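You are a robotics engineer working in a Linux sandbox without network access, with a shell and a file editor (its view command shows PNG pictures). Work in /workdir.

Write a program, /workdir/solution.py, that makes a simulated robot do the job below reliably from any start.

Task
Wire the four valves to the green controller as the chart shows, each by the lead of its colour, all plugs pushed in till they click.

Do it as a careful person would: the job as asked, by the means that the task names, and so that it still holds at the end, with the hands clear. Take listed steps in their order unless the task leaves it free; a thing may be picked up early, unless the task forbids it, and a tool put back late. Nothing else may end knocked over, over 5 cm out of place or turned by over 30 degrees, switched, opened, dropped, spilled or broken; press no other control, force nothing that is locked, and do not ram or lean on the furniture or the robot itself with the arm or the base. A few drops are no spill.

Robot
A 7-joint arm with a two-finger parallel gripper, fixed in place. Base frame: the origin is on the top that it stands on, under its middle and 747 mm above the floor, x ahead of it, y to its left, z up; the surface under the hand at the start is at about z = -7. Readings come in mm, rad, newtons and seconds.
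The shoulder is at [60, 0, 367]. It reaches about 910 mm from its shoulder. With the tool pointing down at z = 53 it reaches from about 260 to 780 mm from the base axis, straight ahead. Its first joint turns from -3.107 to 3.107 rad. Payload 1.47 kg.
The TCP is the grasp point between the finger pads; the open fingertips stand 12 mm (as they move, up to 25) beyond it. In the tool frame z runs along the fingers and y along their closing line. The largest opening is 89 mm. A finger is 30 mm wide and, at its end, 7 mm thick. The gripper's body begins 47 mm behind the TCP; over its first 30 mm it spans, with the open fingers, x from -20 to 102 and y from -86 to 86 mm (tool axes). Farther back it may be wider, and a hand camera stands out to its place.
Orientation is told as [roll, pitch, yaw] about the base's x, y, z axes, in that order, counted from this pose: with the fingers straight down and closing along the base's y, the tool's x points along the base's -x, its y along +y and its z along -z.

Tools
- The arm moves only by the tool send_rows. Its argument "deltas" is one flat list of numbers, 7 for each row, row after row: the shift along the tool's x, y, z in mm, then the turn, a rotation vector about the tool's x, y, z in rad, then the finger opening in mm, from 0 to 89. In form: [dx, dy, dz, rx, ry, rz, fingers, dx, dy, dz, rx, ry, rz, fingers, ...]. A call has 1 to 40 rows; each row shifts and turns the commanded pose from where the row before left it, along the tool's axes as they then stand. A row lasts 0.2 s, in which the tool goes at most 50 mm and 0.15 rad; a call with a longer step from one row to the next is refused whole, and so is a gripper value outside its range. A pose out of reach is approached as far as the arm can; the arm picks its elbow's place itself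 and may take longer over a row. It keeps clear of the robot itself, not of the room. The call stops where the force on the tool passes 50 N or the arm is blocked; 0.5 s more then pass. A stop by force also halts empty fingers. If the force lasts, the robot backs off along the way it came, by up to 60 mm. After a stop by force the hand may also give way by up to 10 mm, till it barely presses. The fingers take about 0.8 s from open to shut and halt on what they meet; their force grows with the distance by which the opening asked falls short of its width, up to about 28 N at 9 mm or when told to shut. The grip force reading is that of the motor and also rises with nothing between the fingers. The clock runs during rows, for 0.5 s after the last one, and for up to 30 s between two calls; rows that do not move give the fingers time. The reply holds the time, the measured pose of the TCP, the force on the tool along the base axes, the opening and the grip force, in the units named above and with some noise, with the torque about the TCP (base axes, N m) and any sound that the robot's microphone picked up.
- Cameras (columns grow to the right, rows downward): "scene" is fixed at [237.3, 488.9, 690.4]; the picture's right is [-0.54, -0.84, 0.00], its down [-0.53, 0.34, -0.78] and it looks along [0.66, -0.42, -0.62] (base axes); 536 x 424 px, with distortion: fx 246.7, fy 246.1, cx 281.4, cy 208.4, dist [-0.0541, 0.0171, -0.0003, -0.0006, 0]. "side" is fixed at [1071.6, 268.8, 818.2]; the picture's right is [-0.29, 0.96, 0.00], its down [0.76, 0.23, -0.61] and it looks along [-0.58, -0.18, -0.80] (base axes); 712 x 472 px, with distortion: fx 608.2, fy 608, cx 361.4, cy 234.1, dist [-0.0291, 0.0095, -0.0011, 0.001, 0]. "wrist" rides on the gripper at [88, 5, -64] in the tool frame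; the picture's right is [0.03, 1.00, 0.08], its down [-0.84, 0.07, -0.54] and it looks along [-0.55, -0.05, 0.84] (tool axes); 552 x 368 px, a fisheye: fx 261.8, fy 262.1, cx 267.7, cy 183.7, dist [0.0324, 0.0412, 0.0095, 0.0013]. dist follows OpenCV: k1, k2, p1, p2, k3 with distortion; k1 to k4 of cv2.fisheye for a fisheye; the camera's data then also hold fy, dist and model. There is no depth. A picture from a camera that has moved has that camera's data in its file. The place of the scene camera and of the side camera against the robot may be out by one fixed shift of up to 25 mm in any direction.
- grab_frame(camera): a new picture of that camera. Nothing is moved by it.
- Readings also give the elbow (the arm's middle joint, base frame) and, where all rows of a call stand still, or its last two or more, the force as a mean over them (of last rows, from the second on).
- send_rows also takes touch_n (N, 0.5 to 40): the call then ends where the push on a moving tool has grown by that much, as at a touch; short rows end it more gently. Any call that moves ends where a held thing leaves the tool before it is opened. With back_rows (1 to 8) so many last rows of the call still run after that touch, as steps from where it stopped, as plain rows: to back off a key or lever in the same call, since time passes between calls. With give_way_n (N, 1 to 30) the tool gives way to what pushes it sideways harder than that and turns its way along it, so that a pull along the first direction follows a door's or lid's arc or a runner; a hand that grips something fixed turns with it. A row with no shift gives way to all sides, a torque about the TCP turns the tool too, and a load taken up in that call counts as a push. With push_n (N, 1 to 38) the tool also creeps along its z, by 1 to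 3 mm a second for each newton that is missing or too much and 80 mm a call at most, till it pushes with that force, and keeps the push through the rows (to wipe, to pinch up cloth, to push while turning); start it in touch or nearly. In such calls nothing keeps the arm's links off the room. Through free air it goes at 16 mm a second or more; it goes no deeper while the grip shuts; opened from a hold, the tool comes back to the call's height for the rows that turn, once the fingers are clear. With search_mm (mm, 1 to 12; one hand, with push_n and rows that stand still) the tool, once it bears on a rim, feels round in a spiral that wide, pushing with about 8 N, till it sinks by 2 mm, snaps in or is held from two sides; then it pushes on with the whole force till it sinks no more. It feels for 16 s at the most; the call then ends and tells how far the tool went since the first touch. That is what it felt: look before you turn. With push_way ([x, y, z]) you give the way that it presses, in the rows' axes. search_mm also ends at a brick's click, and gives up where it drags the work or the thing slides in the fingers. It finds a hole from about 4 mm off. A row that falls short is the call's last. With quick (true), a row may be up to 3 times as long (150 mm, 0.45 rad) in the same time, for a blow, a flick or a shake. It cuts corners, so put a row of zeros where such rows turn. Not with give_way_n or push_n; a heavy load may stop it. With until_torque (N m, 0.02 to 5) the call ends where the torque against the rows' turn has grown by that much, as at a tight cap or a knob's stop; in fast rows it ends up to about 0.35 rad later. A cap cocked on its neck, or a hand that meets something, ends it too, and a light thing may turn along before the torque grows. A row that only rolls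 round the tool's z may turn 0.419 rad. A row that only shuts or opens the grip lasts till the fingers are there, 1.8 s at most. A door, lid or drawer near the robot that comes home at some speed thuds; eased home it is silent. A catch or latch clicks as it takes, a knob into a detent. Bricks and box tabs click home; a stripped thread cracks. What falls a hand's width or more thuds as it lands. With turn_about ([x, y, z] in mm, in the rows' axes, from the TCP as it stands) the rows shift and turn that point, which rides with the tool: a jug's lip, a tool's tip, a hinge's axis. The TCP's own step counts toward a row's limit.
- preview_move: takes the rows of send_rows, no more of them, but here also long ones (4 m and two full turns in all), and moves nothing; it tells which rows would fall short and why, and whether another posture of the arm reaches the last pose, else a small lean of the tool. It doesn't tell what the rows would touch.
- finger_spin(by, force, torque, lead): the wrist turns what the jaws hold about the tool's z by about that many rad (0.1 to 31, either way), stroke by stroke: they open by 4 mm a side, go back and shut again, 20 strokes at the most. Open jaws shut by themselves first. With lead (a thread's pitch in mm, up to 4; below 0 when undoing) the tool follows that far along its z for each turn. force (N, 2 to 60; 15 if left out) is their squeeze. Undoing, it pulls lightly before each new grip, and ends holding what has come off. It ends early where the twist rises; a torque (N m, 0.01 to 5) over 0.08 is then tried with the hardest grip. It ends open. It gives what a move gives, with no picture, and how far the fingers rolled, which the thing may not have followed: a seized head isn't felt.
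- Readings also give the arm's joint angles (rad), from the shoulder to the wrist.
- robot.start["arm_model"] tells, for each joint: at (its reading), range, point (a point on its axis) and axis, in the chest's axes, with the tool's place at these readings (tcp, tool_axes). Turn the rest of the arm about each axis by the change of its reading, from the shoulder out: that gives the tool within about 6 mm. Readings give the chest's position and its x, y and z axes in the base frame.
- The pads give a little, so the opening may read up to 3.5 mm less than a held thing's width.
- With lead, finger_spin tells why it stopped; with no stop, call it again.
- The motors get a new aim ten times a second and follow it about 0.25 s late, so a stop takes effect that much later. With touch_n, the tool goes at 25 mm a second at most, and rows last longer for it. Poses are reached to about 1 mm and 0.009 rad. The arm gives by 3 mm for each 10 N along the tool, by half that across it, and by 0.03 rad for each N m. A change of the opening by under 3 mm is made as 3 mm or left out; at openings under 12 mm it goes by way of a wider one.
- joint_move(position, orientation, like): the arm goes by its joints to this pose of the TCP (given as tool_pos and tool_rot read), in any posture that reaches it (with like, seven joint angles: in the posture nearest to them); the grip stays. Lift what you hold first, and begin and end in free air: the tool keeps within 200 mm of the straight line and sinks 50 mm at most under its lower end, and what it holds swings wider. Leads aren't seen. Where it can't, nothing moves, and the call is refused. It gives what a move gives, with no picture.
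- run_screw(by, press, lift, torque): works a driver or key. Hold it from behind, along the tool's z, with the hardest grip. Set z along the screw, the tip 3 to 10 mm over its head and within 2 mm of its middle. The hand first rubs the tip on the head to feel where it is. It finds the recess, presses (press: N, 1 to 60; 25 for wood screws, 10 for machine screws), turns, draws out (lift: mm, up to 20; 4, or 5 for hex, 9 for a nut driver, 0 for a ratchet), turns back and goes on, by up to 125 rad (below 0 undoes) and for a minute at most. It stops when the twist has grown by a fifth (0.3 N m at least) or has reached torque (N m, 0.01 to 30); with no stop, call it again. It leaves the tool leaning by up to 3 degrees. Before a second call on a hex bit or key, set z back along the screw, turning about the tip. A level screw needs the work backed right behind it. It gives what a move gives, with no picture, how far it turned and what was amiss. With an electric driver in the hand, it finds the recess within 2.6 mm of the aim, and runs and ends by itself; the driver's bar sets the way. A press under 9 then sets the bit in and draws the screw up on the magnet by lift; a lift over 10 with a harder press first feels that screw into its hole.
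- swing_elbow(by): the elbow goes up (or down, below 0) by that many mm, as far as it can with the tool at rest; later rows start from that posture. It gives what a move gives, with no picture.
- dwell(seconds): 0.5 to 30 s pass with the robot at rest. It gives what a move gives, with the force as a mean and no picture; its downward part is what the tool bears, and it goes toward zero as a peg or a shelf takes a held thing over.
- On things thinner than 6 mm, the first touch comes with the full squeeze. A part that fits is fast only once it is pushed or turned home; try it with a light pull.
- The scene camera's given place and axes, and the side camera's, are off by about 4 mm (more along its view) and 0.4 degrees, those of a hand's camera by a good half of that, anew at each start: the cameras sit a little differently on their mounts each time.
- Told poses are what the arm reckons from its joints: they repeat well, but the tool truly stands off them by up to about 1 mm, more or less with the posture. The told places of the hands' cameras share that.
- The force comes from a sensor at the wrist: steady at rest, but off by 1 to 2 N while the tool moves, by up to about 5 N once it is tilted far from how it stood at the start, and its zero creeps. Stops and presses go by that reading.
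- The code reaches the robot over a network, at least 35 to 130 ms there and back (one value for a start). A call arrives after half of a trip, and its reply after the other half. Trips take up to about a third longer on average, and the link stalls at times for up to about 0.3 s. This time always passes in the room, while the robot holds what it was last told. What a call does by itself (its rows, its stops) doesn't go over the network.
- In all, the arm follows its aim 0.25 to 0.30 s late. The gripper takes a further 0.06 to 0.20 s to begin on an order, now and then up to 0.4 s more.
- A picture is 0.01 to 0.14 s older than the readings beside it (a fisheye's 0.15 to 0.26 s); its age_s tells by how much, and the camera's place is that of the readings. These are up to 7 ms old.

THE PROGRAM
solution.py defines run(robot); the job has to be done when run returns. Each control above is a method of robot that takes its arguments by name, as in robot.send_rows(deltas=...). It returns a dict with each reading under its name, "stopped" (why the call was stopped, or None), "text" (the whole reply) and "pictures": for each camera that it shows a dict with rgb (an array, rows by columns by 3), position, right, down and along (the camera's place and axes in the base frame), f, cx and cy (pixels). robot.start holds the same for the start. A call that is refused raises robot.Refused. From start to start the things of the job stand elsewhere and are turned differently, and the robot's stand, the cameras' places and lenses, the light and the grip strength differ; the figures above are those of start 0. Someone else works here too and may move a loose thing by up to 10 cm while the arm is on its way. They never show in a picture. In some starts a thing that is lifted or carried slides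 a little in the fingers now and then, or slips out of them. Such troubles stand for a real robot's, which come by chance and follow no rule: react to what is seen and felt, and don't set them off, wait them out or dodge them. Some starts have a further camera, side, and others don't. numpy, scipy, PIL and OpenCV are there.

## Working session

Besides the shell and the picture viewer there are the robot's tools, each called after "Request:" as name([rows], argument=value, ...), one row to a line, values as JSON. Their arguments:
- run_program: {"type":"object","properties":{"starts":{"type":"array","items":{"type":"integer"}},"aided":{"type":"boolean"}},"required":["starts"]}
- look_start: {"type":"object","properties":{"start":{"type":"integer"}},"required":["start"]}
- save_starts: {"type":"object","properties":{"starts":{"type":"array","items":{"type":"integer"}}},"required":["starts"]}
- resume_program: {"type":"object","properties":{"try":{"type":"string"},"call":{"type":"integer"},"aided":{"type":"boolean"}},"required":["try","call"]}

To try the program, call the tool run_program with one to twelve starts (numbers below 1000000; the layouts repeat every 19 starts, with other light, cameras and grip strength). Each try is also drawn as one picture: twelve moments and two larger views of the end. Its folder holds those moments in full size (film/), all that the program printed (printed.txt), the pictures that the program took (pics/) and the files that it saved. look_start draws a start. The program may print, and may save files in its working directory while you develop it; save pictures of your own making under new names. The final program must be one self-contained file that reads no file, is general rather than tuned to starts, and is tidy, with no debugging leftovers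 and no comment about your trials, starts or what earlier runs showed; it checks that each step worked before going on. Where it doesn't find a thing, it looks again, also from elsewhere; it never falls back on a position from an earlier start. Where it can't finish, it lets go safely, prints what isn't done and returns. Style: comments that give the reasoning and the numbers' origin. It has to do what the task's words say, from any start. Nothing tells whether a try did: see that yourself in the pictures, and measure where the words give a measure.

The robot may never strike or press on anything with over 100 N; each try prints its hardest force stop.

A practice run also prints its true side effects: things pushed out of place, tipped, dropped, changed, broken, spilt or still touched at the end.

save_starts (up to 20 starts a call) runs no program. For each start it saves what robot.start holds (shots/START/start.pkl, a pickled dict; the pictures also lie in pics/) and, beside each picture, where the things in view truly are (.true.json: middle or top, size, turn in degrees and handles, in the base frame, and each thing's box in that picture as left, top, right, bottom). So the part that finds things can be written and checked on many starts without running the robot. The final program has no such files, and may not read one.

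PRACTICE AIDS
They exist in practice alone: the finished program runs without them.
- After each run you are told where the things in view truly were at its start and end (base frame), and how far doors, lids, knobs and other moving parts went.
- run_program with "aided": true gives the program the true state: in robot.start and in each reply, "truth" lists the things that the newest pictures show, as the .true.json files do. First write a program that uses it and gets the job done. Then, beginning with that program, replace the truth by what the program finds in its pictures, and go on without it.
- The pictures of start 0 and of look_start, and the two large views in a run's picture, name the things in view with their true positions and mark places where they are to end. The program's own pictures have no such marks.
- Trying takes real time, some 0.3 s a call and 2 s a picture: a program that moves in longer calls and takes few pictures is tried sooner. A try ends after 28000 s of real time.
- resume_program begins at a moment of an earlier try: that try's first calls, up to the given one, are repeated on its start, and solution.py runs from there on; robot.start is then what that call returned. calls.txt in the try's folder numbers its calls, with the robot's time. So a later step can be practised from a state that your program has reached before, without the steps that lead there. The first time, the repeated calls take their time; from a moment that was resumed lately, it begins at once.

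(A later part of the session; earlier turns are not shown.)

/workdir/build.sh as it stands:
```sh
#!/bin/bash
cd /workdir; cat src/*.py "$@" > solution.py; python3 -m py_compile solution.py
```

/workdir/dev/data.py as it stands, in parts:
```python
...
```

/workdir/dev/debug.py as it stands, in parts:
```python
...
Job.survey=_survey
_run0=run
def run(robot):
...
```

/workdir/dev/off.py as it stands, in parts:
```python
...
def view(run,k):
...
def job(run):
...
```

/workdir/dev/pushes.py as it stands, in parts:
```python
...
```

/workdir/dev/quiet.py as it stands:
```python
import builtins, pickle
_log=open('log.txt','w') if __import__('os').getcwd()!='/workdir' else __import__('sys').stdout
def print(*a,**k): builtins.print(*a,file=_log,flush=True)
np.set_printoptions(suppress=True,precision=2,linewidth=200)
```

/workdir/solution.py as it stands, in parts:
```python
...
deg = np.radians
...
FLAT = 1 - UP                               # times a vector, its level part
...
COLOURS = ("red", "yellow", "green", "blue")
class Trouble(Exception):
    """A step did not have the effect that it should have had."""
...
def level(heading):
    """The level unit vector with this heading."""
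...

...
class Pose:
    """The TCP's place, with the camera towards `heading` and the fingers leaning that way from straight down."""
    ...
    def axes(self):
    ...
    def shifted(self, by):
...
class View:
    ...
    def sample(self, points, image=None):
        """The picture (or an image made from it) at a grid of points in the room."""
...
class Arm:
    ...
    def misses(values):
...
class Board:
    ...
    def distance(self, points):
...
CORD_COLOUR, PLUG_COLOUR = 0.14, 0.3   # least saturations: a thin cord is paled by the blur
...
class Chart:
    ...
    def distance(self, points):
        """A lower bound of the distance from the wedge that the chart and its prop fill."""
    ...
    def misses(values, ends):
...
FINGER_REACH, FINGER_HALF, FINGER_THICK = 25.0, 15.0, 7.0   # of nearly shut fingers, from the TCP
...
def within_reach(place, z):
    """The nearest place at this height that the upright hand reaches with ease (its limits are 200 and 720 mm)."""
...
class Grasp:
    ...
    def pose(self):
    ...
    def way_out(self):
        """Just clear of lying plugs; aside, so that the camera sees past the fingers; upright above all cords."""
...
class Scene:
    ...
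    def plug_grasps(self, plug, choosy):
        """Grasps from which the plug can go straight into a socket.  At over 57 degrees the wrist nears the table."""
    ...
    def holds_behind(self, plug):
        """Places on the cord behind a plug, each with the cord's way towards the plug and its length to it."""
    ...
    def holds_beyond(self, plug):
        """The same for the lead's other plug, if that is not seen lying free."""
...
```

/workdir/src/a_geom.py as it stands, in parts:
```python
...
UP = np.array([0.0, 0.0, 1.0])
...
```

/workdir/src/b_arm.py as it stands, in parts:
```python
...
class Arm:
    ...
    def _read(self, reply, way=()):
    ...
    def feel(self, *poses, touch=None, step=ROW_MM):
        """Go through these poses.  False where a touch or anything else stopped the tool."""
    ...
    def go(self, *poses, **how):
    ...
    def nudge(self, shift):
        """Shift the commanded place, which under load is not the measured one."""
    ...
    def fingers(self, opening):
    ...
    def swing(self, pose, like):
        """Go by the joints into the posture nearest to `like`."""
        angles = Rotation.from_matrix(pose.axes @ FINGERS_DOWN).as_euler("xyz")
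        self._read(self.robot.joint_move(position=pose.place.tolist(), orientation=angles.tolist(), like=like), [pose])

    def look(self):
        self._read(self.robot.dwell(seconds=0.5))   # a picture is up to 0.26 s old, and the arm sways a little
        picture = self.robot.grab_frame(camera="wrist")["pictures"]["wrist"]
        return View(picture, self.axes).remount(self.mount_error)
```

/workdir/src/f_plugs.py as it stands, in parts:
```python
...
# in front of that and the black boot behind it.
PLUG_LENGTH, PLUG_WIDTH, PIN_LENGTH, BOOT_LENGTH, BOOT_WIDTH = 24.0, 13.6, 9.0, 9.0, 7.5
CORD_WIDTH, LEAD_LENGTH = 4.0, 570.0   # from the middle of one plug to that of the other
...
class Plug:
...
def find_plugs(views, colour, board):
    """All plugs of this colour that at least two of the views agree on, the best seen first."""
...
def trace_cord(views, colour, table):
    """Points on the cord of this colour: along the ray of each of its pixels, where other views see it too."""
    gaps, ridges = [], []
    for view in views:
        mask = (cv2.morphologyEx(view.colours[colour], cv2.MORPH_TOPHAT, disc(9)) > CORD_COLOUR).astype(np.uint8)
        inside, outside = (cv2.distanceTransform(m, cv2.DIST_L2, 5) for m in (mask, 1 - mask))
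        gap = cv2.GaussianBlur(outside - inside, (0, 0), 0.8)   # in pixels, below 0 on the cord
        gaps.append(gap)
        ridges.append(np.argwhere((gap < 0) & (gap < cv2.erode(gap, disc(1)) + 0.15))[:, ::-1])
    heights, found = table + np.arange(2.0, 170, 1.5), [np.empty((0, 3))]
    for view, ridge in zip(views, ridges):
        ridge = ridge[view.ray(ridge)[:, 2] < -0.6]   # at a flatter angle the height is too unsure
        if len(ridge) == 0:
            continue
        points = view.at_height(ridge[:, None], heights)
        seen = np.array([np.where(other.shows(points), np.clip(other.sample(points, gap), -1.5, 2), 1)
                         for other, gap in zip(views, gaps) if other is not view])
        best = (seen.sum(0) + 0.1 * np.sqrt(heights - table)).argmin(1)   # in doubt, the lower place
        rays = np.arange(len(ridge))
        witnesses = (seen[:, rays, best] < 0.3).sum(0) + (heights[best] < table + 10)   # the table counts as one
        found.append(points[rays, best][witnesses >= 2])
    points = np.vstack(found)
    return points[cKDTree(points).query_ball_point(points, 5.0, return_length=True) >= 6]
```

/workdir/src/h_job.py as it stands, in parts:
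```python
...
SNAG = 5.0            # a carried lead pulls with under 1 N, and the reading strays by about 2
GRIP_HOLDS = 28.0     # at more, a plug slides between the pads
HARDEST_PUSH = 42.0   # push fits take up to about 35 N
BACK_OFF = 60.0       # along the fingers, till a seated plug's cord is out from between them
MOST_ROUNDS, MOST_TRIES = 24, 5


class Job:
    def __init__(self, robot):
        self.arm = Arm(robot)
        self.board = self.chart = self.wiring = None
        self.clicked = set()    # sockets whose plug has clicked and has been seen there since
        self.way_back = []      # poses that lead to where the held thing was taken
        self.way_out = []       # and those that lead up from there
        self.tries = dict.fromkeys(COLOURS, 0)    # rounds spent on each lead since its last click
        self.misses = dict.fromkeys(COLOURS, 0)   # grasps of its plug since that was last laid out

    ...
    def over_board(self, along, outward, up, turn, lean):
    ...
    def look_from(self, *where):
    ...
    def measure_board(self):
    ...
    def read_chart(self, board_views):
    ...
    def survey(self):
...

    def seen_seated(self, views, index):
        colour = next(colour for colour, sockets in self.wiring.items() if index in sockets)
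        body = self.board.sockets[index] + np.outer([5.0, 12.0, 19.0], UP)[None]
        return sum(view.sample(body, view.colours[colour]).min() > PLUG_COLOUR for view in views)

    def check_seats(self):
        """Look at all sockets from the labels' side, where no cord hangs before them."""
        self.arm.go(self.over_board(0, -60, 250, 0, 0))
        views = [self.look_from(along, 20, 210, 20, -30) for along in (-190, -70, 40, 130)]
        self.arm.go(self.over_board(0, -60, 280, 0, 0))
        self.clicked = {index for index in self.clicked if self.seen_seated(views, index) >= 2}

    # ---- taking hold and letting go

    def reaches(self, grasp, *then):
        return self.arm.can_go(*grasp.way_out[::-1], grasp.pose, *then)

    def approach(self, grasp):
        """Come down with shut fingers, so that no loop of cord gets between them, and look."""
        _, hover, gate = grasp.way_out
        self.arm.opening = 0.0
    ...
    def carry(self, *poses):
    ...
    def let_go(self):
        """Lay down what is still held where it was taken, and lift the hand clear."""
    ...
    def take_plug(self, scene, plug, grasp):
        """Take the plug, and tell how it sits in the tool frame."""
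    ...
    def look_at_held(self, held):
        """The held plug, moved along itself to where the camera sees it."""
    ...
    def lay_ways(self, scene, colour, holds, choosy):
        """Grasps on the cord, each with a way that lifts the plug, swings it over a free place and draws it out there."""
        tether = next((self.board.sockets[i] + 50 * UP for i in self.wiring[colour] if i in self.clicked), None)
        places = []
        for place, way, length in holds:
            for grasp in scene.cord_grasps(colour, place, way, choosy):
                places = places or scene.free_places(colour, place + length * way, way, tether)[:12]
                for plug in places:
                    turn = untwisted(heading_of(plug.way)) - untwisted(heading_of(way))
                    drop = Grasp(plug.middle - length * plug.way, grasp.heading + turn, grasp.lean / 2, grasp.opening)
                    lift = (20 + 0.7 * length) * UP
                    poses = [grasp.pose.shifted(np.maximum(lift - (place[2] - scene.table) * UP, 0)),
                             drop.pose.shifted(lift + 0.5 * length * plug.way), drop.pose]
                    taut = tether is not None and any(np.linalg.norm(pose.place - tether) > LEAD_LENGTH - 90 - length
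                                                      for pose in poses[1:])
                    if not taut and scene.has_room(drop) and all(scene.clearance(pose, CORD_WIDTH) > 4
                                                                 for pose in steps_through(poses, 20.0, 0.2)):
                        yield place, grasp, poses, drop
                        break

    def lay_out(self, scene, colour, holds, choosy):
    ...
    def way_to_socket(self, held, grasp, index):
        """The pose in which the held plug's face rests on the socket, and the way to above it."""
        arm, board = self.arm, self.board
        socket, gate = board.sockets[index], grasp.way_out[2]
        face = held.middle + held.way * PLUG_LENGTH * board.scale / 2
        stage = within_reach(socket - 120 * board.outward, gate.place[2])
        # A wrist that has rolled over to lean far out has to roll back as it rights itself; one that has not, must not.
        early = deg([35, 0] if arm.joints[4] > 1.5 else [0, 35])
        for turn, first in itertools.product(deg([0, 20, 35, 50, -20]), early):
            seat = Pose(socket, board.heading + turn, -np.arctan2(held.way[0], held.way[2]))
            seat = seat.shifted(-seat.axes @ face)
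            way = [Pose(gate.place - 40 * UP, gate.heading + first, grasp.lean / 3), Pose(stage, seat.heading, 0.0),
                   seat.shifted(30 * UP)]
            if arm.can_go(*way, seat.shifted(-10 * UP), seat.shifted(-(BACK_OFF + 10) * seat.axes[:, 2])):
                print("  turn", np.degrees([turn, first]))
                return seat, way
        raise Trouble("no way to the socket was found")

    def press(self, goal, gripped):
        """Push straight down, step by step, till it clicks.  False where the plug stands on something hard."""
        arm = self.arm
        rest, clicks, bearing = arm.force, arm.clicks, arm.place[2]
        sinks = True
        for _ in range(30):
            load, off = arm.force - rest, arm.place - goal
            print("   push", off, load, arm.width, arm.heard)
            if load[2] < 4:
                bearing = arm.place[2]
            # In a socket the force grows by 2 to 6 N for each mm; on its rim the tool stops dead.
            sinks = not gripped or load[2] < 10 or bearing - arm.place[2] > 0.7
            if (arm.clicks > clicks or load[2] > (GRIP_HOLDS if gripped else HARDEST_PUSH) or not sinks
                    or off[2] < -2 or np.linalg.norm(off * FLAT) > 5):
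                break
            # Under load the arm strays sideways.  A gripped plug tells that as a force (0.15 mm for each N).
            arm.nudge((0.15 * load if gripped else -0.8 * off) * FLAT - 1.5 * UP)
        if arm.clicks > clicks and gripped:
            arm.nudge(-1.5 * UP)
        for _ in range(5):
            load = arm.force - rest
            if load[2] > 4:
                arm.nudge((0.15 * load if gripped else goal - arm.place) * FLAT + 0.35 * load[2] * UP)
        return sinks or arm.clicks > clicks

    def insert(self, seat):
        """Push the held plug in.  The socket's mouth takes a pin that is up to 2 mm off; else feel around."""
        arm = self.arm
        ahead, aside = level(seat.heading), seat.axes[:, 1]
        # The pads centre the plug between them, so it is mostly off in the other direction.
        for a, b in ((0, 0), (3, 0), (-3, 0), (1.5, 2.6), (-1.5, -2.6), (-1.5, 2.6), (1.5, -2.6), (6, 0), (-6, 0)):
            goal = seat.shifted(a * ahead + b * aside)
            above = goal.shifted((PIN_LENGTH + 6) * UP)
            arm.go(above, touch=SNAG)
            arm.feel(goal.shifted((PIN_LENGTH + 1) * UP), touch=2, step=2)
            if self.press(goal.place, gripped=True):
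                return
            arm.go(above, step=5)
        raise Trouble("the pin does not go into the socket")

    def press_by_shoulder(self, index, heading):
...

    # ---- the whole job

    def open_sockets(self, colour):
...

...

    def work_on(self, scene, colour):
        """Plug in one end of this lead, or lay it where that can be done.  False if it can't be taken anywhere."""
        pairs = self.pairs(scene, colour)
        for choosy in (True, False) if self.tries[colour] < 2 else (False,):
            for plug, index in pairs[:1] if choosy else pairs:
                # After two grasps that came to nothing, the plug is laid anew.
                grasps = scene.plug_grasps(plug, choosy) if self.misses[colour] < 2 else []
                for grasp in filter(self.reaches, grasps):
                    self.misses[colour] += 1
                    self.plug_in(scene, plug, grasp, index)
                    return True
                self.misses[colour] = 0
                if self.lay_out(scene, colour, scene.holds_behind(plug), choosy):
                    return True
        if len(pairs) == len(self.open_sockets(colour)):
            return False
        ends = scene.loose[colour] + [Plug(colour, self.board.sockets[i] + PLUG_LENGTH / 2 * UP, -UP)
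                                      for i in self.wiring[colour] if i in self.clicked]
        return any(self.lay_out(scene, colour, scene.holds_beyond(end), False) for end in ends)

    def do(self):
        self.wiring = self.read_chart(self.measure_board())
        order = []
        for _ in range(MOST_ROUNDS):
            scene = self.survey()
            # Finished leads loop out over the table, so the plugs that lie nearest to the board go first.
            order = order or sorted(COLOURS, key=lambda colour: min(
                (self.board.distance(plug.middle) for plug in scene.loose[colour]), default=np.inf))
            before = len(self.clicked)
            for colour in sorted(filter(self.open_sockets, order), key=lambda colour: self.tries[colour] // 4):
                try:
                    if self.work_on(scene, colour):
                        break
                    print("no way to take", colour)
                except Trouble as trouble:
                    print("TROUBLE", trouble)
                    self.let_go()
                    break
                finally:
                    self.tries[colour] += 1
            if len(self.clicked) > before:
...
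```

View /tmp/m.png

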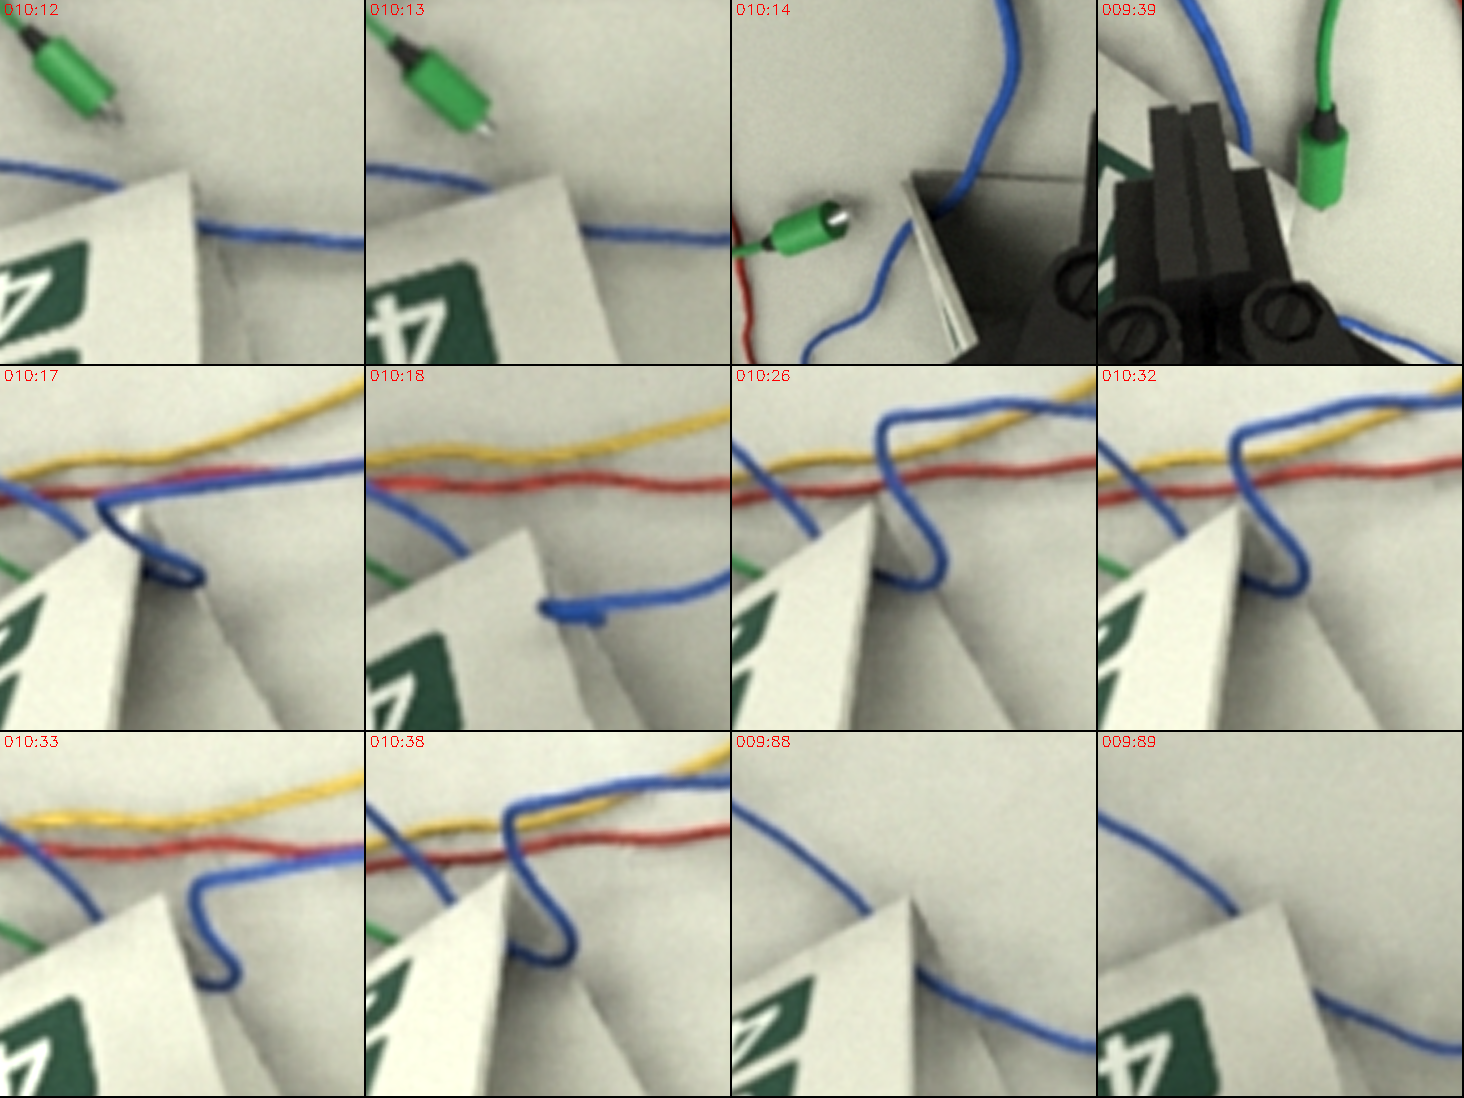

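```bash
cd /workdir
cd dev; cat > t1.py <<'EOF'
from off import *
from collections import Counter
C=Counter(); C2=Counter()
for r in sorted(x.split('/')[-1] for x in glob.glob('/workdir/runs/009_start*')):
    B,ch=job(r); J=Job.__new__(Job); J.board=B; J.wiring={'green':[2,6],'yellow':[0,3],'blue':[4,7],'red':[1,5]}
    L=open(f'/workdir/runs/{r}/log.txt').read()
    for m in re.finditer(r'SURVEY.*\n\s+\[v(\d+)',L):
        k=int(m.group(1)); V=[view(r,k+i) for i in range(4)]
        T=[np.array(t['centre']) for v in V for t in v.d['truth'] if 'plug' in t['name']]
        for c,S in J.wiring.items():
            P=find_plugs(V,c,B)
            for i in S:
                true=any(np.linalg.norm(t-B.sockets[i]-7.5*UP)<6 for t in T)
                C[true,J.seen_seated(V,i)]+=1; C2[true,any(np.linalg.norm(p.middle-B.sockets[i]-12*UP)<8 for p in P)]+=1
print(sorted(C.items()),C2)
EOF
time python3 t1.py
```

```text
[((False, np.int64(0)), 247), ((True, np.int64(0)), 14), ((True, np.int64(1)), 85), ((True, np.int64(2)), 166)] Counter({(False, False): 247, (True, True): 159, (True, False): 106})
real	1m6.945s
user	1m8.173s
sys	0m3.214s
```

```bash
cd /workdir && python3 - <<'EOF'
import re
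p='src/h_job.py'; s=open(p).read()
def rep(a,b):
    global s
    assert s.count(a)==1,(s.count(a),a); s=s.replace(a,b)
def between(a,b,new):
    global s
    i=s.index(a); j=s.index(b,i) if b else len(s); s=s[:i]+new+s[j:]
s=re.sub(r'\n +print\("(  |lay out|plug in).*','',s)
rep('MOST_ROUNDS, MOST_TRIES = 24, 5','''MOST_ROUNDS = 60      # of looking and acting; eight are the least
PATIENCE = 16         # rounds without a click, after which the job is given up''')
rep('''        self.tries = dict.fromkeys(COLOURS, 0)    # rounds spent on each lead since its last click
''','''        self.stalled = 0        # rounds since the last click
''')
between('    def seen_seated','    # ---- taking hold','''    def filled_sockets(self):
        """The sockets in which the right plug is seen to stand.  No cord hangs before them on the labels' side."""
        self.arm.go(self.over_board(0, -60, 250, 0, 0))
        views = [self.look_from(along, 20, 210, 20, -30) for along in (-190, -70, 40, 130)]
        self.arm.go(self.over_board(0, -100, 280, 0, 0))
        body = np.outer([5.0, 12.0, 19.0], UP)[None]
        return {index for colour, sockets in self.wiring.items() for index in sockets
                if sum(view.sample(self.board.sockets[index] + body, view.colours[colour]).min() > PLUG_COLOUR
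                       for view in views) >= 2}

''')
rep('''                    lift = (20 + 0.7 * length) * UP
''','''                    hanging = min(length, 160)   # lifted any higher, the cord would swing its other plug round
                    lift = (20 + 0.7 * hanging) * UP
''')
rep('lift + 0.5 * length * plug.way','lift + 0.5 * hanging * plug.way')
rep('stage = within_reach(socket - 120 * board.outward, gate.place[2])','stage = within_reach(socket - 120 * board.outward, 225)   # the loops of finished leads stand up to 130 high')
between('    def press(self','    # ---- the whole job','''    def press(self, goal, gripped):
        """Push straight down, step by step, and ease off again.  Tells where the plug is: home, part way or on the rim."""
        arm = self.arm
        rest, clicks, bearing = arm.force, arm.clicks, arm.place[2]
        outcome = "part way"

        def centring():
            """Under load the arm strays sideways.  A gripped plug tells that as a force, 1 N for each 0.15 mm."""
            return (0.15 * (arm.force - rest) if gripped else 0.8 * (goal - arm.place)) * FLAT

        for _ in range(30):
            load, off = arm.force[2] - rest[2], arm.place - goal
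            bearing = arm.place[2] if load < 4 else bearing
            if arm.clicks > clicks:
                arm.nudge(-1.5 * UP)   # the click comes just before the bottom
                outcome = "home"
            elif gripped and load > 10 and bearing - arm.place[2] < 0.7:
                outcome = "on the rim"   # in a socket it would have sunk by 1 to 3 mm
            elif not gripped and load > HARDEST_PUSH and off[2] < 0.8:
                outcome = "home"   # it had clicked unheard: before its click a plug stands 2 to 3 mm higher
            if outcome != "part way" or load > (GRIP_HOLDS if gripped else HARDEST_PUSH) or off[2] < -2:
                break
            arm.nudge(centring() - 1.5 * UP)
        for _ in range(5):
            if arm.force[2] - rest[2] > 4:
                arm.nudge(centring() + 0.35 * (arm.force[2] - rest[2]) * UP)
        return outcome

    def insert(self, seat):
        """Push the held plug in; True if it clicks.  The socket takes a pin that is up to 2 mm off, else feel around."""
        arm = self.arm
        ahead, aside = level(seat.heading), seat.axes[:, 1]
        # The pads centre the plug between them, so it is mostly off in the other direction.
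        for a, b in ((0, 0), (3, 0), (-3, 0), (1.5, 2.6), (-1.5, -2.6), (-1.5, 2.6), (1.5, -2.6), (6, 0), (-6, 0)):
            goal = seat.shifted(a * ahead + b * aside)
            above = goal.shifted((PIN_LENGTH + 6) * UP)
            arm.go(above, touch=SNAG)
            arm.feel(goal.shifted((PIN_LENGTH + 1) * UP), touch=2, step=2)
            outcome = self.press(goal.place, gripped=True)
            if outcome != "on the rim":
                return outcome == "home"
            arm.go(above, step=5)
        raise Trouble("the pin does not go into the socket")

    def press_by_shoulder(self, index, heading):
        """With the fingertips on the plug's back, either side of its cord, the push does not hang on friction."""
        arm = self.arm
        goal = Pose(self.board.sockets[index] + (PLUG_LENGTH * self.board.scale + FINGER_REACH) * UP, heading, 0.0)
        arm.go(goal.shifted((PIN_LENGTH + 2) * UP), touch=SNAG)
        arm.fingers(CORD_WIDTH + 2)
        outcome = self.press(goal.place, gripped=False)
        arm.nudge(2 * UP)
        arm.fingers(RELEASED)
        return outcome == "home"

    def finish_plug(self, index, seat, home):
        """Let go of a plug that stands in its socket, press it home if it is not, and draw the hand away."""
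        arm = self.arm
        self.way_back = []
        arm.fingers(RELEASED)
        if home or any(self.press_by_shoulder(index, seat.heading) for _ in range(2)):
            self.clicked.add(index)
        arm.go(backed_off(seat), touch=SNAG)
        arm.go(Pose(within_reach(arm.place, 240), seat.heading, 0.0), step=15)
        if index not in self.clicked:
            raise Trouble("the plug did not click")

    def plug_in(self, scene, plug, grasp, index):
        held = self.take_plug(scene, plug, grasp)
        self.carry(*grasp.way_out[:2])
        held = self.look_at_held(held)
        seat, way = self.way_to_socket(held, grasp, index)
        self.carry(*way)
        seat = seat.shifted(seat.axes @ (held.middle - self.look_at_held(held).middle))   # it may have slid on the way
        self.finish_plug(index, seat, self.insert(seat))

    def press_again(self, index):
        """Go back to a plug that stands in its socket but has not clicked."""
        seat = Pose(self.board.sockets[index] + PLUG_LENGTH * UP, self.board.heading + deg(20), deg(-33))
        seat = seat.shifted(-FINGER_REACH * seat.axes[:, 2])
        self.arm.opening = RELEASED
        self.arm.go(Pose(within_reach(backed_off(seat).place, 240), seat.heading, 0.0))
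        self.arm.go(backed_off(seat), seat, touch=SNAG)
        self.finish_plug(index, seat, False)

''')
rep('''BACK_OFF = 60.0       # along the fingers, till a seated plug's cord is out from between them
''','''RELEASED = 21.0       # an opening that frees a plug and still keeps off its neighbours
''')
rep('''class Job:
''','''def backed_off(seat, by=60.0):
    """Drawn back along the fingers, till a seated plug's cord is out from between them."""
    return seat.shifted(-by * seat.axes[:, 2])


class Job:
''')
rep('seat.shifted(-(BACK_OFF + 10) * seat.axes[:, 2])','backed_off(seat, 70)')
between('    def work_on',None,'''    def work_on(self, scene, colour):
        """Plug in one end of this lead, or lay it where that can be done.  False if it can't be taken anywhere."""
        pairs = self.pairs(scene, colour)
        lost = len(pairs) < len(self.open_sockets(colour))
        standing = self.filled_sockets().intersection(self.open_sockets(colour)) if lost else None
        if standing:
            self.press_again(min(standing))
            return True
        for choosy in (True, False) if self.stalled < 2 else (False,):
            for plug, index in pairs[:1] if choosy else pairs:
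                # After two grasps that came to nothing, the plug is laid anew.
                grasps = scene.plug_grasps(plug, choosy) if self.misses[colour] < 2 else []
                for grasp in filter(self.reaches, grasps):
                    self.misses[colour] += 1
                    self.plug_in(scene, plug, grasp, index)
                    self.misses[colour] = 0
                    return True
                self.misses[colour] = 0
                if self.lay_out(scene, colour, scene.holds_behind(plug), choosy):
                    return True
        ends = scene.loose[colour] + [Plug(colour, self.board.sockets[i] + PLUG_LENGTH / 2 * UP, -UP)
                                      for i in self.wiring[colour] if i in self.clicked]
        return lost and any(self.lay_out(scene, colour, scene.holds_beyond(end), False) for end in ends)

    def do(self):
        self.wiring = self.read_chart(self.measure_board())
        order = []
        for _ in range(MOST_ROUNDS):
            before = len(self.clicked)
            try:
                scene = self.survey()
                # Finished leads loop out over the table, so the plugs that lie nearest to the board go first.
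                order = order or sorted(COLOURS, key=lambda colour: min(
                    (self.board.distance(plug.middle) for plug in scene.loose[colour]), default=np.inf))
                # A lead that gives trouble for four rounds waits for the next, which may be in its way.
                for colour in np.roll(list(filter(self.open_sockets, order)), -(self.stalled // 4)).tolist():
                    if self.work_on(scene, colour):
                        break
                    print(f"The {colour} lead can't be taken as it lies.")
            except Trouble as trouble:
                print(f"Looking again: {trouble}.")
                self.let_go()
            self.stalled = 0 if len(self.clicked) > before else self.stalled + 1
            if len(self.clicked) == len(self.board.sockets):
                self.clicked &= self.filled_sockets()
            if len(self.clicked) == len(self.board.sockets) or self.stalled == PATIENCE:
                return

    def report(self):
        left = [colour for colour in COLOURS if self.wiring is None or self.open_sockets(colour)]
        print(f"Not done: these leads are not plugged in at both ends: {', '.join(left)}." if left else
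              "Done: all eight plugs have clicked and are seen in their sockets.")


def run(robot):
    job = Job(robot)
    try:
        job.do()
    except (Trouble, robot.Refused) as trouble:
        print(f"Stopping: {trouble}.")
        job.let_go()
    job.report()
''')
open(p,'w').write(s)
p='src/f_plugs.py'; s=open(p).read()
rep('found.append(points[rays, best][witnesses >= 2])','found.append(points[rays, best][witnesses > len(views) / 4])')
rep('BOOT_LENGTH, BOOT_WIDTH = 24.0, 13.6, 9.0, 9.0, 7.5','BOOT_LENGTH = 24.0, 13.6, 9.0, 9.0')
open(p,'w').write(s)
p='src/b_arm.py'; s=open(p).read()
rep('''        self._read(self.robot.joint_move(position=pose.place.tolist(), orientation=angles.tolist(), like=like), [pose])
''','''        try:
            self._read(self.robot.joint_move(position=pose.place.tolist(), orientation=angles.tolist(), like=like), [pose])
        except self.robot.Refused:
            self.go(pose)
''')
open(p,'w').write(s)
p='dev/debug.py'; s=open(p).read()
rep('_run0=run','''def _wrap(cls,name,pre=None,post=None):
    f=getattr(cls,name)
    def g(self,*a,**k):
        if pre: pre(self,*a,**k)
        r=f(self,*a,**k)
        if post: post(self,r,*a,**k)
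        return r
    setattr(cls,name,g)
_g=lambda g:f'{g.corner.round()} {np.degrees([g.heading,g.lean]).round()} {g.opening:.0f} {g.side}'
_wrap(Job,'plug_in',lambda s,sc,p,g,i:print('plug in',p.colour,i,p.middle.round(),_g(g)))
_wrap(Job,'lay_out',lambda s,sc,c,h,ch:print('lay?',c,len(h),ch),lambda s,r,*a:r and print('laid out',s.arm.place.round()))
_wrap(Job,'approach',lambda s,g:print('  approach',_g(g)))
_wrap(Job,'close_on',None,lambda s,r,g,d:print('  closed',_g(g),round(r,1),s.arm.width))
_wrap(Job,'look_at_held',None,lambda s,r,h:print('  in hand',r.middle-h.middle,s.arm.width,'centre',r.middle+4.5*s.board.scale*r.way))
_wrap(Job,'press_by_shoulder',lambda s,*a:print('  shoulder'))
_wrap(Job,'press_again',lambda s,i:print('press again',i))
_wrap(Job,'filled_sockets',None,lambda s,r:print('FILLED',sorted(r)))
_pr=[None]
_wrap(Job,'press',lambda s,goal,gripped:_pr.__setitem__(0,(goal,s.arm.force)),lambda s,r,*a,**k:(_pr.__setitem__(0,None),print('  ->',r)))
_wrap(Arm,'nudge',None,lambda s,r,sh:_pr[0] and sh[2]<0 and print('   push',s.place-_pr[0][0],s.force-_pr[0][1],s.width,s.heard))
_run0=run''')
open(p,'w').write(s)
EOF
cat > dev/sum.sh <<'EOF'
#!/bin/bash
# short summary of runs
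for d in /workdir/runs/$1*; do echo "== $(basename $d)"; grep -E "^(plug in|laid|Looking|Stopping|Done|Not done|The |  HEARD|  shoulder|Trace|FILLED|press again|  -> [op]|[A-Za-z]*Error|free)" $d/log.txt | sed -e 's/the commanded pose.*//' -e 's/the hand did not get through (stopped in//' -e 's/^plug in /+/' -e 's/^\(+[a-z]* [0-9]\) .*/\1/' -e 's/^laid out.*/lay/' | cut -c1-110 | tr '\n' '|'; echo; done
EOF
chmod +x dev/sum.sh; ./build.sh dev/quiet.py dev/debug.py; python3 -m pyflakes solution.py 2>&1 | head
```

```text
python3.13: No module named pyflakes
```

Request:
run_program(starts=[1,2,5,6,7,9], aided=true)

```text
start 1: the program ran to its end; ended at 2287 s after 1431 calls; force stops 0; side effects: none; picture: runs/011_start1/film.png
truly, at the start (base frame, mm): red lead middle [437.0, 20.0, 1.0]; red plug middle [708.0, -1.0, 4.0], turned 170.0 degrees; red plug middle [173.0, 49.0, 4.0], turned -111.0 degrees; blue lead middle [563.0, -27.0, 0.0]; blue plug middle [831.0, -78.0, 4.0], turned 81.0 degrees; blue plug middle [290.0, -21.0, 4.0], turned 98.0 degrees; yellow lead middle [498.0, 58.0, 0.0]; yellow plug middle [765.0, 100.0, 4.0], turned -86.0 degrees; yellow plug middle [226.0, 36.0, 4.0], turned 89.0 degrees; green lead middle [439.0, -45.0, 1.0]; green plug middle [666.0, -48.0, 4.0], turned -167.0 degrees; green plug middle [188.0, -101.0, 4.0], turned -121.0 degrees
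truly, at the end (base frame, mm): red lead middle [434.0, 83.0, 96.0]; red plug middle [534.0, 187.0, 64.0], turned -83.0 degrees; red plug middle [334.0, 161.0, 89.0], turned 101.0 degrees; blue lead middle [587.0, 106.0, 105.0]; blue plug middle [719.0, 201.0, 89.0], turned -136.0 degrees; blue plug middle [500.0, 183.0, 64.0], turned 96.0 degrees; yellow lead middle [397.0, 90.0, 100.0]; yellow plug middle [467.0, 180.0, 64.0], turned -83.0 degrees; yellow plug middle [249.0, 152.0, 89.0], turned -156.0 degrees; green lead middle [534.0, 89.0, 103.0]; green plug middle [634.0, 193.0, 88.0], turned -83.0 degrees; green plug middle [433.0, 176.0, 64.0], turned 86.0 degrees; wiring chart middle [567.0, -197.0, 132.0], turned -173.0 degrees

start 2: the program ran to its end; ended at 2308 s after 1505 calls; force stops 0; side effects: none; picture: runs/011_start2/film.png
truly, at the start (base frame, mm): red lead middle [592.0, -98.0, -1.0]; red plug middle [863.0, -113.0, 4.0], turned 84.0 degrees; red plug middle [351.0, 5.0, 4.0], turned 141.0 degrees; blue lead middle [485.0, -151.0, -1.0]; blue plug middle [769.0, -157.0, 4.0], turned 87.0 degrees; blue plug middle [201.0, -140.0, 4.0], turned 87.0 degrees; yellow lead middle [429.0, -39.0, -1.0]; yellow plug middle [696.0, -29.0, 4.0], turned -83.0 degrees; yellow plug middle [157.0, -11.0, 4.0], turned 88.0 degrees; green lead middle [569.0, -105.0, 0.0]; green plug middle [825.0, -145.0, 4.0], turned 130.0 degrees; green plug middle [310.0, -87.0, 4.0], turned -126.0 degrees; wiring chart middle [594.0, -299.0, 122.0], turned 166.0 degrees
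truly, at the end (base frame, mm): red lead middle [457.0, 20.0, 96.0]; red plug middle [561.0, 101.0, 65.0], turned -94.0 degrees; red plug middle [354.0, 112.0, 90.0], turned 127.0 degrees; blue lead middle [626.0, -1.0, 115.0]; blue plug middle [749.0, 83.0, 89.0], turned -119.0 degrees; blue plug middle [526.0, 104.0, 64.0], turned 86.0 degrees; yellow lead middle [388.0, 22.0, 93.0]; yellow plug middle [492.0, 107.0, 64.0], turned -94.0 degrees; yellow plug middle [268.0, 118.0, 90.0], turned 148.0 degrees; green lead middle [566.0, 6.0, 105.0]; green plug middle [663.0, 89.0, 90.0], turned -95.0 degrees; green plug middle [457.0, 109.0, 64.0], turned 92.0 degrees; wiring chart middle [594.0, -299.0, 122.0], turned 166.0 degrees

start 5: the program ran to its end; ended at 1187 s after 668 calls; force stops 0; side effects: none; picture: runs/011_start5/film.png
truly, at the start (base frame, mm): red lead middle [421.0, -90.0, 6.0]; red plug middle [676.0, -112.0, 7.0], turned -85.0 degrees; red plug middle [196.0, 51.0, 7.0], turned 44.0 degrees; blue lead middle [412.0, -137.0, 3.0]; blue plug middle [678.0, -156.0, 7.0], turned 112.0 degrees; blue plug middle [172.0, -212.0, 7.0], turned 155.0 degrees; yellow lead middle [431.0, -83.0, 2.0]; yellow plug middle [664.0, -40.0, 7.0], turned 138.0 degrees; yellow plug middle [169.0, -44.0, 7.0], turned 91.0 degrees; green lead middle [533.0, -143.0, 2.0]; green plug middle [813.0, -102.0, 7.0], turned 99.0 degrees; green plug middle [253.0, -185.0, 7.0], turned 98.0 degrees
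truly, at the end (base frame, mm): red lead middle [437.0, 29.0, 92.0]; red plug middle [555.0, 110.0, 66.0], turned 47.0 degrees; red plug middle [355.0, 114.0, 90.0], turned -25.0 degrees; blue lead middle [603.0, 28.0, 79.0]; blue plug middle [739.0, 98.0, 91.0], turned -118.0 degrees; blue plug middle [521.0, 112.0, 66.0], turned 139.0 degrees; yellow lead middle [388.0, 35.0, 75.0]; yellow plug middle [488.0, 113.0, 66.0], turned -93.0 degrees; yellow plug middle [270.0, 117.0, 90.0], turned 144.0 degrees; green lead middle [576.0, 24.0, 73.0]; green plug middle [654.0, 102.0, 90.0], turned -97.0 degrees; green plug middle [454.0, 114.0, 66.0], turned 88.0 degrees; wiring chart middle [430.0, -336.0, 139.0], turned 176.0 degrees

start 6: the program ran to its end; ended at 1077 s after 619 calls; force stops 0; side effects: none; picture: runs/011_start6/film.png
truly, at the start (base frame, mm): red lead middle [581.0, -119.0, 1.0]; red plug middle [838.0, -127.0, 4.0], turned -157.0 degrees; red plug middle [346.0, 5.0, 3.0], turned 63.0 degrees; blue lead middle [379.0, -226.0, -1.0]; blue plug middle [645.0, -182.0, 3.0], turned 115.0 degrees; blue plug middle [107.0, -177.0, 3.0], turned 88.0 degrees; yellow lead middle [403.0, -45.0, -1.0]; yellow plug middle [648.0, -34.0, 4.0], turned -82.0 degrees; yellow plug middle [159.0, 62.0, 3.0], turned 57.0 degrees; green lead middle [543.0, -122.0, -1.0]; green plug middle [810.0, -179.0, 4.0], turned -110.0 degrees; green plug middle [274.0, -56.0, 3.0], turned 60.0 degrees
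truly, at the end (base frame, mm): red lead middle [487.0, 10.0, 100.0]; red plug middle [570.0, 87.0, 62.0], turned -98.0 degrees; red plug middle [371.0, 106.0, 87.0], turned -161.0 degrees; blue lead middle [616.0, -13.0, 116.0]; blue plug middle [751.0, 61.0, 87.0], turned -147.0 degrees; blue plug middle [536.0, 91.0, 63.0], turned 84.0 degrees; yellow lead middle [380.0, 180.0, 80.0]; yellow plug middle [503.0, 95.0, 62.0], turned 101.0 degrees; yellow plug middle [287.0, 116.0, 87.0], turned -55.0 degrees; green lead middle [551.0, -9.0, 96.0]; green plug middle [668.0, 71.0, 87.0], turned -96.0 degrees; green plug middle [470.0, 99.0, 62.0], turned 91.0 degrees; wiring chart middle [454.0, -354.0, 128.0], turned 180.0 degrees

start 7: the program ran to its end; ended at 2271 s after 1434 calls; force stops 0; side effects: none; picture: runs/011_start7/film.png
truly, at the start (base frame, mm): red lead middle [576.0, 48.0, 0.0]; red plug middle [848.0, 84.0, 4.0], turned 97.0 degrees; red plug middle [303.0, 11.0, 4.0], turned -89.0 degrees; blue lead middle [534.0, -94.0, 0.0]; blue plug middle [794.0, -8.0, 4.0], turned 128.0 degrees; blue plug middle [264.0, -113.0, 4.0], turned 80.0 degrees; yellow lead middle [443.0, 48.0, 2.0]; yellow plug middle [705.0, 100.0, 5.0], turned -93.0 degrees; yellow plug middle [202.0, -34.0, 4.0], turned -109.0 degrees; green lead middle [490.0, -31.0, 0.0]; green plug middle [737.0, 59.0, 4.0], turned 132.0 degrees; green plug middle [222.0, -55.0, 5.0], turned -80.0 degrees
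truly, at the end (base frame, mm): red lead middle [442.0, 89.0, 104.0]; red plug middle [515.0, 189.0, 63.0], turned -84.0 degrees; red plug middle [317.0, 162.0, 88.0], turned -177.0 degrees; blue lead middle [602.0, 101.0, 115.0]; blue plug middle [696.0, 204.0, 88.0], turned -101.0 degrees; blue plug middle [481.0, 185.0, 63.0], turned 97.0 degrees; yellow lead middle [374.0, 89.0, 85.0]; yellow plug middle [448.0, 181.0, 63.0], turned -76.0 degrees; yellow plug middle [233.0, 153.0, 88.0], turned 94.0 degrees; green lead middle [528.0, 90.0, 104.0]; green plug middle [613.0, 195.0, 88.0], turned -111.0 degrees; green plug middle [414.0, 178.0, 63.0], turned 99.0 degrees; wiring chart middle [406.0, -272.0, 125.0], turned -177.0 degrees

start 9: the program ran to its end; ended at 1347 s after 778 calls; force stops 0; side effects: none; picture: runs/011_start9/film.png
truly, at the start (base frame, mm): red lead middle [444.0, 37.0, -6.0]; red plug middle [696.0, 98.0, -2.0], turned -98.0 degrees; red plug middle [187.0, -8.0, -2.0], turned -94.0 degrees; blue lead middle [450.0, -56.0, -6.0]; blue plug middle [720.0, 18.0, -2.0], turned -65.0 degrees; blue plug middle [190.0, -151.0, -2.0], turned -84.0 degrees; yellow lead middle [563.0, 108.0, -6.0]; yellow plug middle [835.0, 146.0, -2.0], turned -77.0 degrees; yellow plug middle [292.0, 63.0, -2.0], turned -77.0 degrees; green lead middle [527.0, 18.0, -6.0]; green plug middle [800.0, 88.0, -2.0], turned -74.0 degrees; green plug middle [252.0, -47.0, -2.0], turned -75.0 degrees; wiring chart middle [523.0, -180.0, 124.0], turned -177.0 degrees
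truly, at the end (base frame, mm): red lead middle [435.0, 98.0, 92.0]; red plug middle [535.0, 204.0, 57.0], turned -126.0 degrees; red plug middle [339.0, 176.0, 81.0], turned 98.0 degrees; blue lead middle [596.0, 124.0, 109.0]; blue plug middle [715.0, 221.0, 81.0], turned 30.0 degrees; blue plug middle [502.0, 200.0, 57.0], turned -75.0 degrees; yellow lead middle [400.0, 103.0, 88.0]; yellow plug middle [469.0, 196.0, 57.0], turned -83.0 degrees; yellow plug middle [256.0, 166.0, 81.0], turned -145.0 degrees; green lead middle [536.0, 105.0, 93.0]; green plug middle [633.0, 211.0, 81.0], turned -113.0 degrees; green plug middle [436.0, 192.0, 56.0], turned 97.0 degrees; wiring chart middle [523.0, -180.0, 124.0], turned -177.0 degrees
```

```bash
cd /workdir; dev/sum.sh 011; cd dev; python3 pushes.py 011 sh
```

```text
== 011_start1
lay|+yellow 3|lay|+yellow 0|  -> part way|  shoulder|+red 5|lay|+red 1|lay|+blue 4|lay|+blue 7|  -> on the rim|  -> on the rim|+green 6|+green 2|FILLED [1, 2, 3, 4, 5, 6, 7]|FILLED [1, 2, 3, 4, 5, 6, 7]|The yellow lead can't be taken as it lies.|FILLED [1, 2, 3, 4, 5, 6, 7]|The yellow lead can't be taken as it lies.|FILLED [1, 2, 3, 4, 5, 6, 7]|The yellow lead can't be taken as it lies.|FILLED [1, 2, 3, 4, 5, 6, 7]|The yellow lead can't be taken as it lies.|FILLED [1, 2, 3, 4, 5, 6, 7]|The yellow lead can't be taken as it lies.|FILLED [1, 2, 3, 4, 5, 6, 7]|The yellow lead can't be taken as it lies.|FILLED [1, 2, 3, 4, 5, 6, 7]|The yellow lead can't be taken as it lies.|FILLED [1, 2, 3, 4, 5, 6, 7]|The yellow lead can't be taken as it lies.|FILLED [1, 2, 3, 4, 5, 6, 7]|The yellow lead can't be taken as it lies.|FILLED [1, 2, 3, 4, 5, 6, 7]|The yellow lead can't be taken as it lies.|FILLED [1, 2, 3, 4, 5, 6, 7]|The yellow lead can't be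 taken as it lies.|FILLED [1, 2, 3, 4, 5, 6, 7]|The yellow lead can't be taken as it lies.|FILLED [1, 2, 3, 4, 5, 6, 7]|The yellow lead can't be taken as it lies.|FILLED [1, 2, 3, 4, 5, 6, 7]|The yellow lead can't be taken as it lies.|FILLED [1, 2, 3, 4, 5, 6, 7]|The yellow lead can't be taken as it lies.|FILLED [1, 2, 3, 4, 5, 6, 7]|The yellow lead can't be taken as it lies.|Not done: these leads are not plugged in at both ends: yellow.|
== 011_start2
+red 5|+red 1|+yellow 3|+yellow 0|+green 6|lay|lay|+green 2|lay|+blue 4|Looking again:  row 4: the force on the tool changed by as much as was asked; |+blue 7|FILLED [1, 2, 3, 4, 5, 6, 7]|FILLED [1, 2, 3, 4, 5, 6, 7]|Looking again: the fingers closed to 0.0 mm, which is not one cord.|FILLED [1, 2, 3, 4, 5, 6, 7]|Looking again: the fingers closed to 0.0 mm, which is not one cord.|FILLED [1, 2, 3, 4, 5, 6, 7]|Looking again: the fingers closed to 0.0 mm, which is not one cord.|FILLED [1, 2, 3, 4, 5, 6, 7]|Looking again:  row 3: the force on the tool changed by as much as was asked; |FILLED [1, 2, 3, 4, 5, 6, 7]|Looking again:  row 2: the force on the tool changed by as much as was asked; |FILLED [1, 2, 3, 4, 5, 6, 7]|Looking again: the fingers closed to 0.0 mm, which is not one cord.|FILLED [1, 2, 3, 4, 5, 6, 7]|Looking again: the fingers closed to 0.0 mm, which is not one cord.|FILLED [1, 2, 3, 4, 5, 6, 7]|Looking again: the fingers closed to 0.0 mm, which is not one cord.|FILLED [1, 2, 3, 4, 5, 6, 7]|Looking again: the fingers closed to 0.0 mm, which is not one cord.|FILLED [1, 2, 3, 4, 5, 6, 7]|Looking again: the fingers closed to 0.0 mm, which is not one cord.|FILLED [1, 2, 3, 4, 5, 6, 7]|Looking again: the fingers closed to 0.0 mm, which is not one cord.|FILLED [0, 1, 2, 3, 4, 5, 6, 7]|press again 0|  shoulder|FILLED [1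, 2, 3, 4, 5, 6, 7]|FILLED [1, 2, 3, 4, 5, 6, 7]|Looking again: the fingers closed to 0.0 mm, which is not one cord.|FILLED [1, 2, 3, 4, 5, 6, 7]|Looking again:  row 2: the force on the tool changed by as much as was asked; |FILLED [0, 1, 2, 3, 4, 5, 6, 7]|press again 0|  shoulder|FILLED [0, 1, 2, 3, 4, 5, 6, 7]|Done: all eight plugs have clicked and are seen in their sockets.|
== 011_start5
+yellow 3|+yellow 0|+green 2|+green 6|lay|+red 5|lay|lay|lay|+red 1|+blue 4|+blue 7|Looking again:  row 1: the held thing left the tool; |+blue 7|  -> on the rim|  -> on the rim|FILLED [0, 1, 2, 3, 4, 5, 6, 7]|Done: all eight plugs have clicked and are seen in their sockets.|
== 011_start6
+red 5|  -> part way|  shoulder|+red 1|lay|lay|+yellow 3|+yellow 0|+green 6|+green 2|  HEARD heard: thud|Looking again:  row 7: the held thing left the tool; |+green 2|+blue 4|lay|+blue 7|FILLED [0, 1, 2, 3, 4, 5, 6, 7]|Done: all eight plugs have clicked and are seen in their sockets.|
== 011_start7
lay|lay|+yellow 3|+yellow 0|+red 5|+red 1|+green 2|+green 6|+blue 4|Looking again: the hand did not get through (None).|+blue 7|FILLED [1, 2, 3, 4, 5, 6, 7]|FILLED [1, 2, 3, 4, 5, 6, 7]|Looking again:  row 3: the force on the tool changed by as much as was asked; |FILLED [1, 2, 3, 4, 5, 6, 7]|Looking again: the fingers closed to 0.0 mm, which is not one cord.|FILLED [1, 2, 3, 4, 5, 6, 7]|Looking again: the fingers closed to 0.0 mm, which is not one cord.|FILLED [1, 2, 3, 4, 5, 6, 7]|Looking again: the fingers closed to 0.0 mm, which is not one cord.|FILLED [1, 2, 3, 4, 5, 6, 7]|Looking again: the fingers closed to 0.0 mm, which is not one cord.|FILLED [1, 2, 3, 4, 5, 6, 7]|Looking again: the fingers closed to 0.0 mm, which is not one cord.|FILLED [1, 2, 3, 4, 5, 6, 7]|Looking again: the fingers closed to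 0.0 mm, which is not one cord.|FILLED [1, 2, 3, 4, 5, 6, 7]|Looking again: the fingers closed to 0.0 mm, which is not one cord.|FILLED [1, 2, 3, 4, 5, 6, 7]|Looking again: the fingers closed to 0.0 mm, which is not one cord.|FILLED [1, 2, 3, 4, 5, 6, 7]|Looking again: the fingers closed to 0.0 mm, which is not one cord.|FILLED [1, 2, 3, 4, 5, 6, 7]|Looking again:  row 2: the force on the tool changed by as much as was asked; |FILLED [1, 2, 3, 4, 5, 6, 7]|Looking again: the fingers closed to 0.0 mm, which is not one cord.|FILLED [1, 2, 3, 4, 5, 6, 7]|Looking again: the fingers closed to 0.0 mm, which is not one cord.|FILLED [1, 2, 3, 4, 5, 6, 7]|Looking again: the fingers closed to 0.0 mm, which is not one cord.|FILLED [1, 2, 3, 4, 5, 6, 7]|Looking again: the fingers closed to 0.0 mm, which is not one cord.|FILLED [1, 2, 3, 4, 5, 6, 7]|Looking again: the fingers closed to 0.0 mm, which is not one cord.|Not done: these leads are not plugged in at both ends: yellow.|
== 011_start9
lay|lay|+yellow 3|lay|+yellow 0|+red 1|+red 5|+green 2|+green 6|lay|lay|+blue 4|+blue 7|FILLED [0, 1, 2, 3, 4, 5, 6, 7]|Done: all eight plugs have clicked and are seen in their sockets.|
/workdir/runs/011_start1/log.txt
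  y 0    xy-0.1,2.4 F-0,-1 w13.9 7.9:2 6.9:4 6.2:7 5.7:9 4.8:11 4.4:14 3.9:18 3.2:20 1.9:22 0.7:22 -0.9:21 -2.9:21
  y 0 SH xy-0.2,-0.1 F-1,-0 w6.0 8.7:0 7.5:0 5.6:0 4.5:0 3.6:0 3.5:5 3.5:8 3.3:13 3.2:16 0.3:14* -0.6:14
/workdir/runs/011_start2/log.txt
  b 7    xy-0.3,0.4 F-1,0 w14.3 8.2:3 7.5:4 7.3:5 7.0:6 6.5:8 5.8:9 5.7:10 5.3:12 4.8:13 4.5:14 4.2:16 3.6:17 -0.3:14* -0.3:15
/workdir/runs/011_start5/log.txt
/workdir/runs/011_start6/log.txt
  r 5    xy0.5,1.9 F-3,0 w13.5 7.6:0 7.2:3 6.4:5 6.2:6 5.6:9 5.5:11 4.7:13 4.5:14 4.2:16 3.6:19 3.5:20 2.0:22 0.6:22 -0.1:23 -1.3:24 -1.6:26 -2.6:27
  r 5 SH xy-0.2,-0.8 F-1,-1 w5.1 5.2:1 4.0:1 3.0:2 2.9:4 2.8:7 2.7:10 2.7:11 2.7:15 2.7:17 2.6:19 2.5:21 -1.2:19* -1.3:19
/workdir/runs/011_start7/log.txt
/workdir/runs/011_start9/log.txt
```

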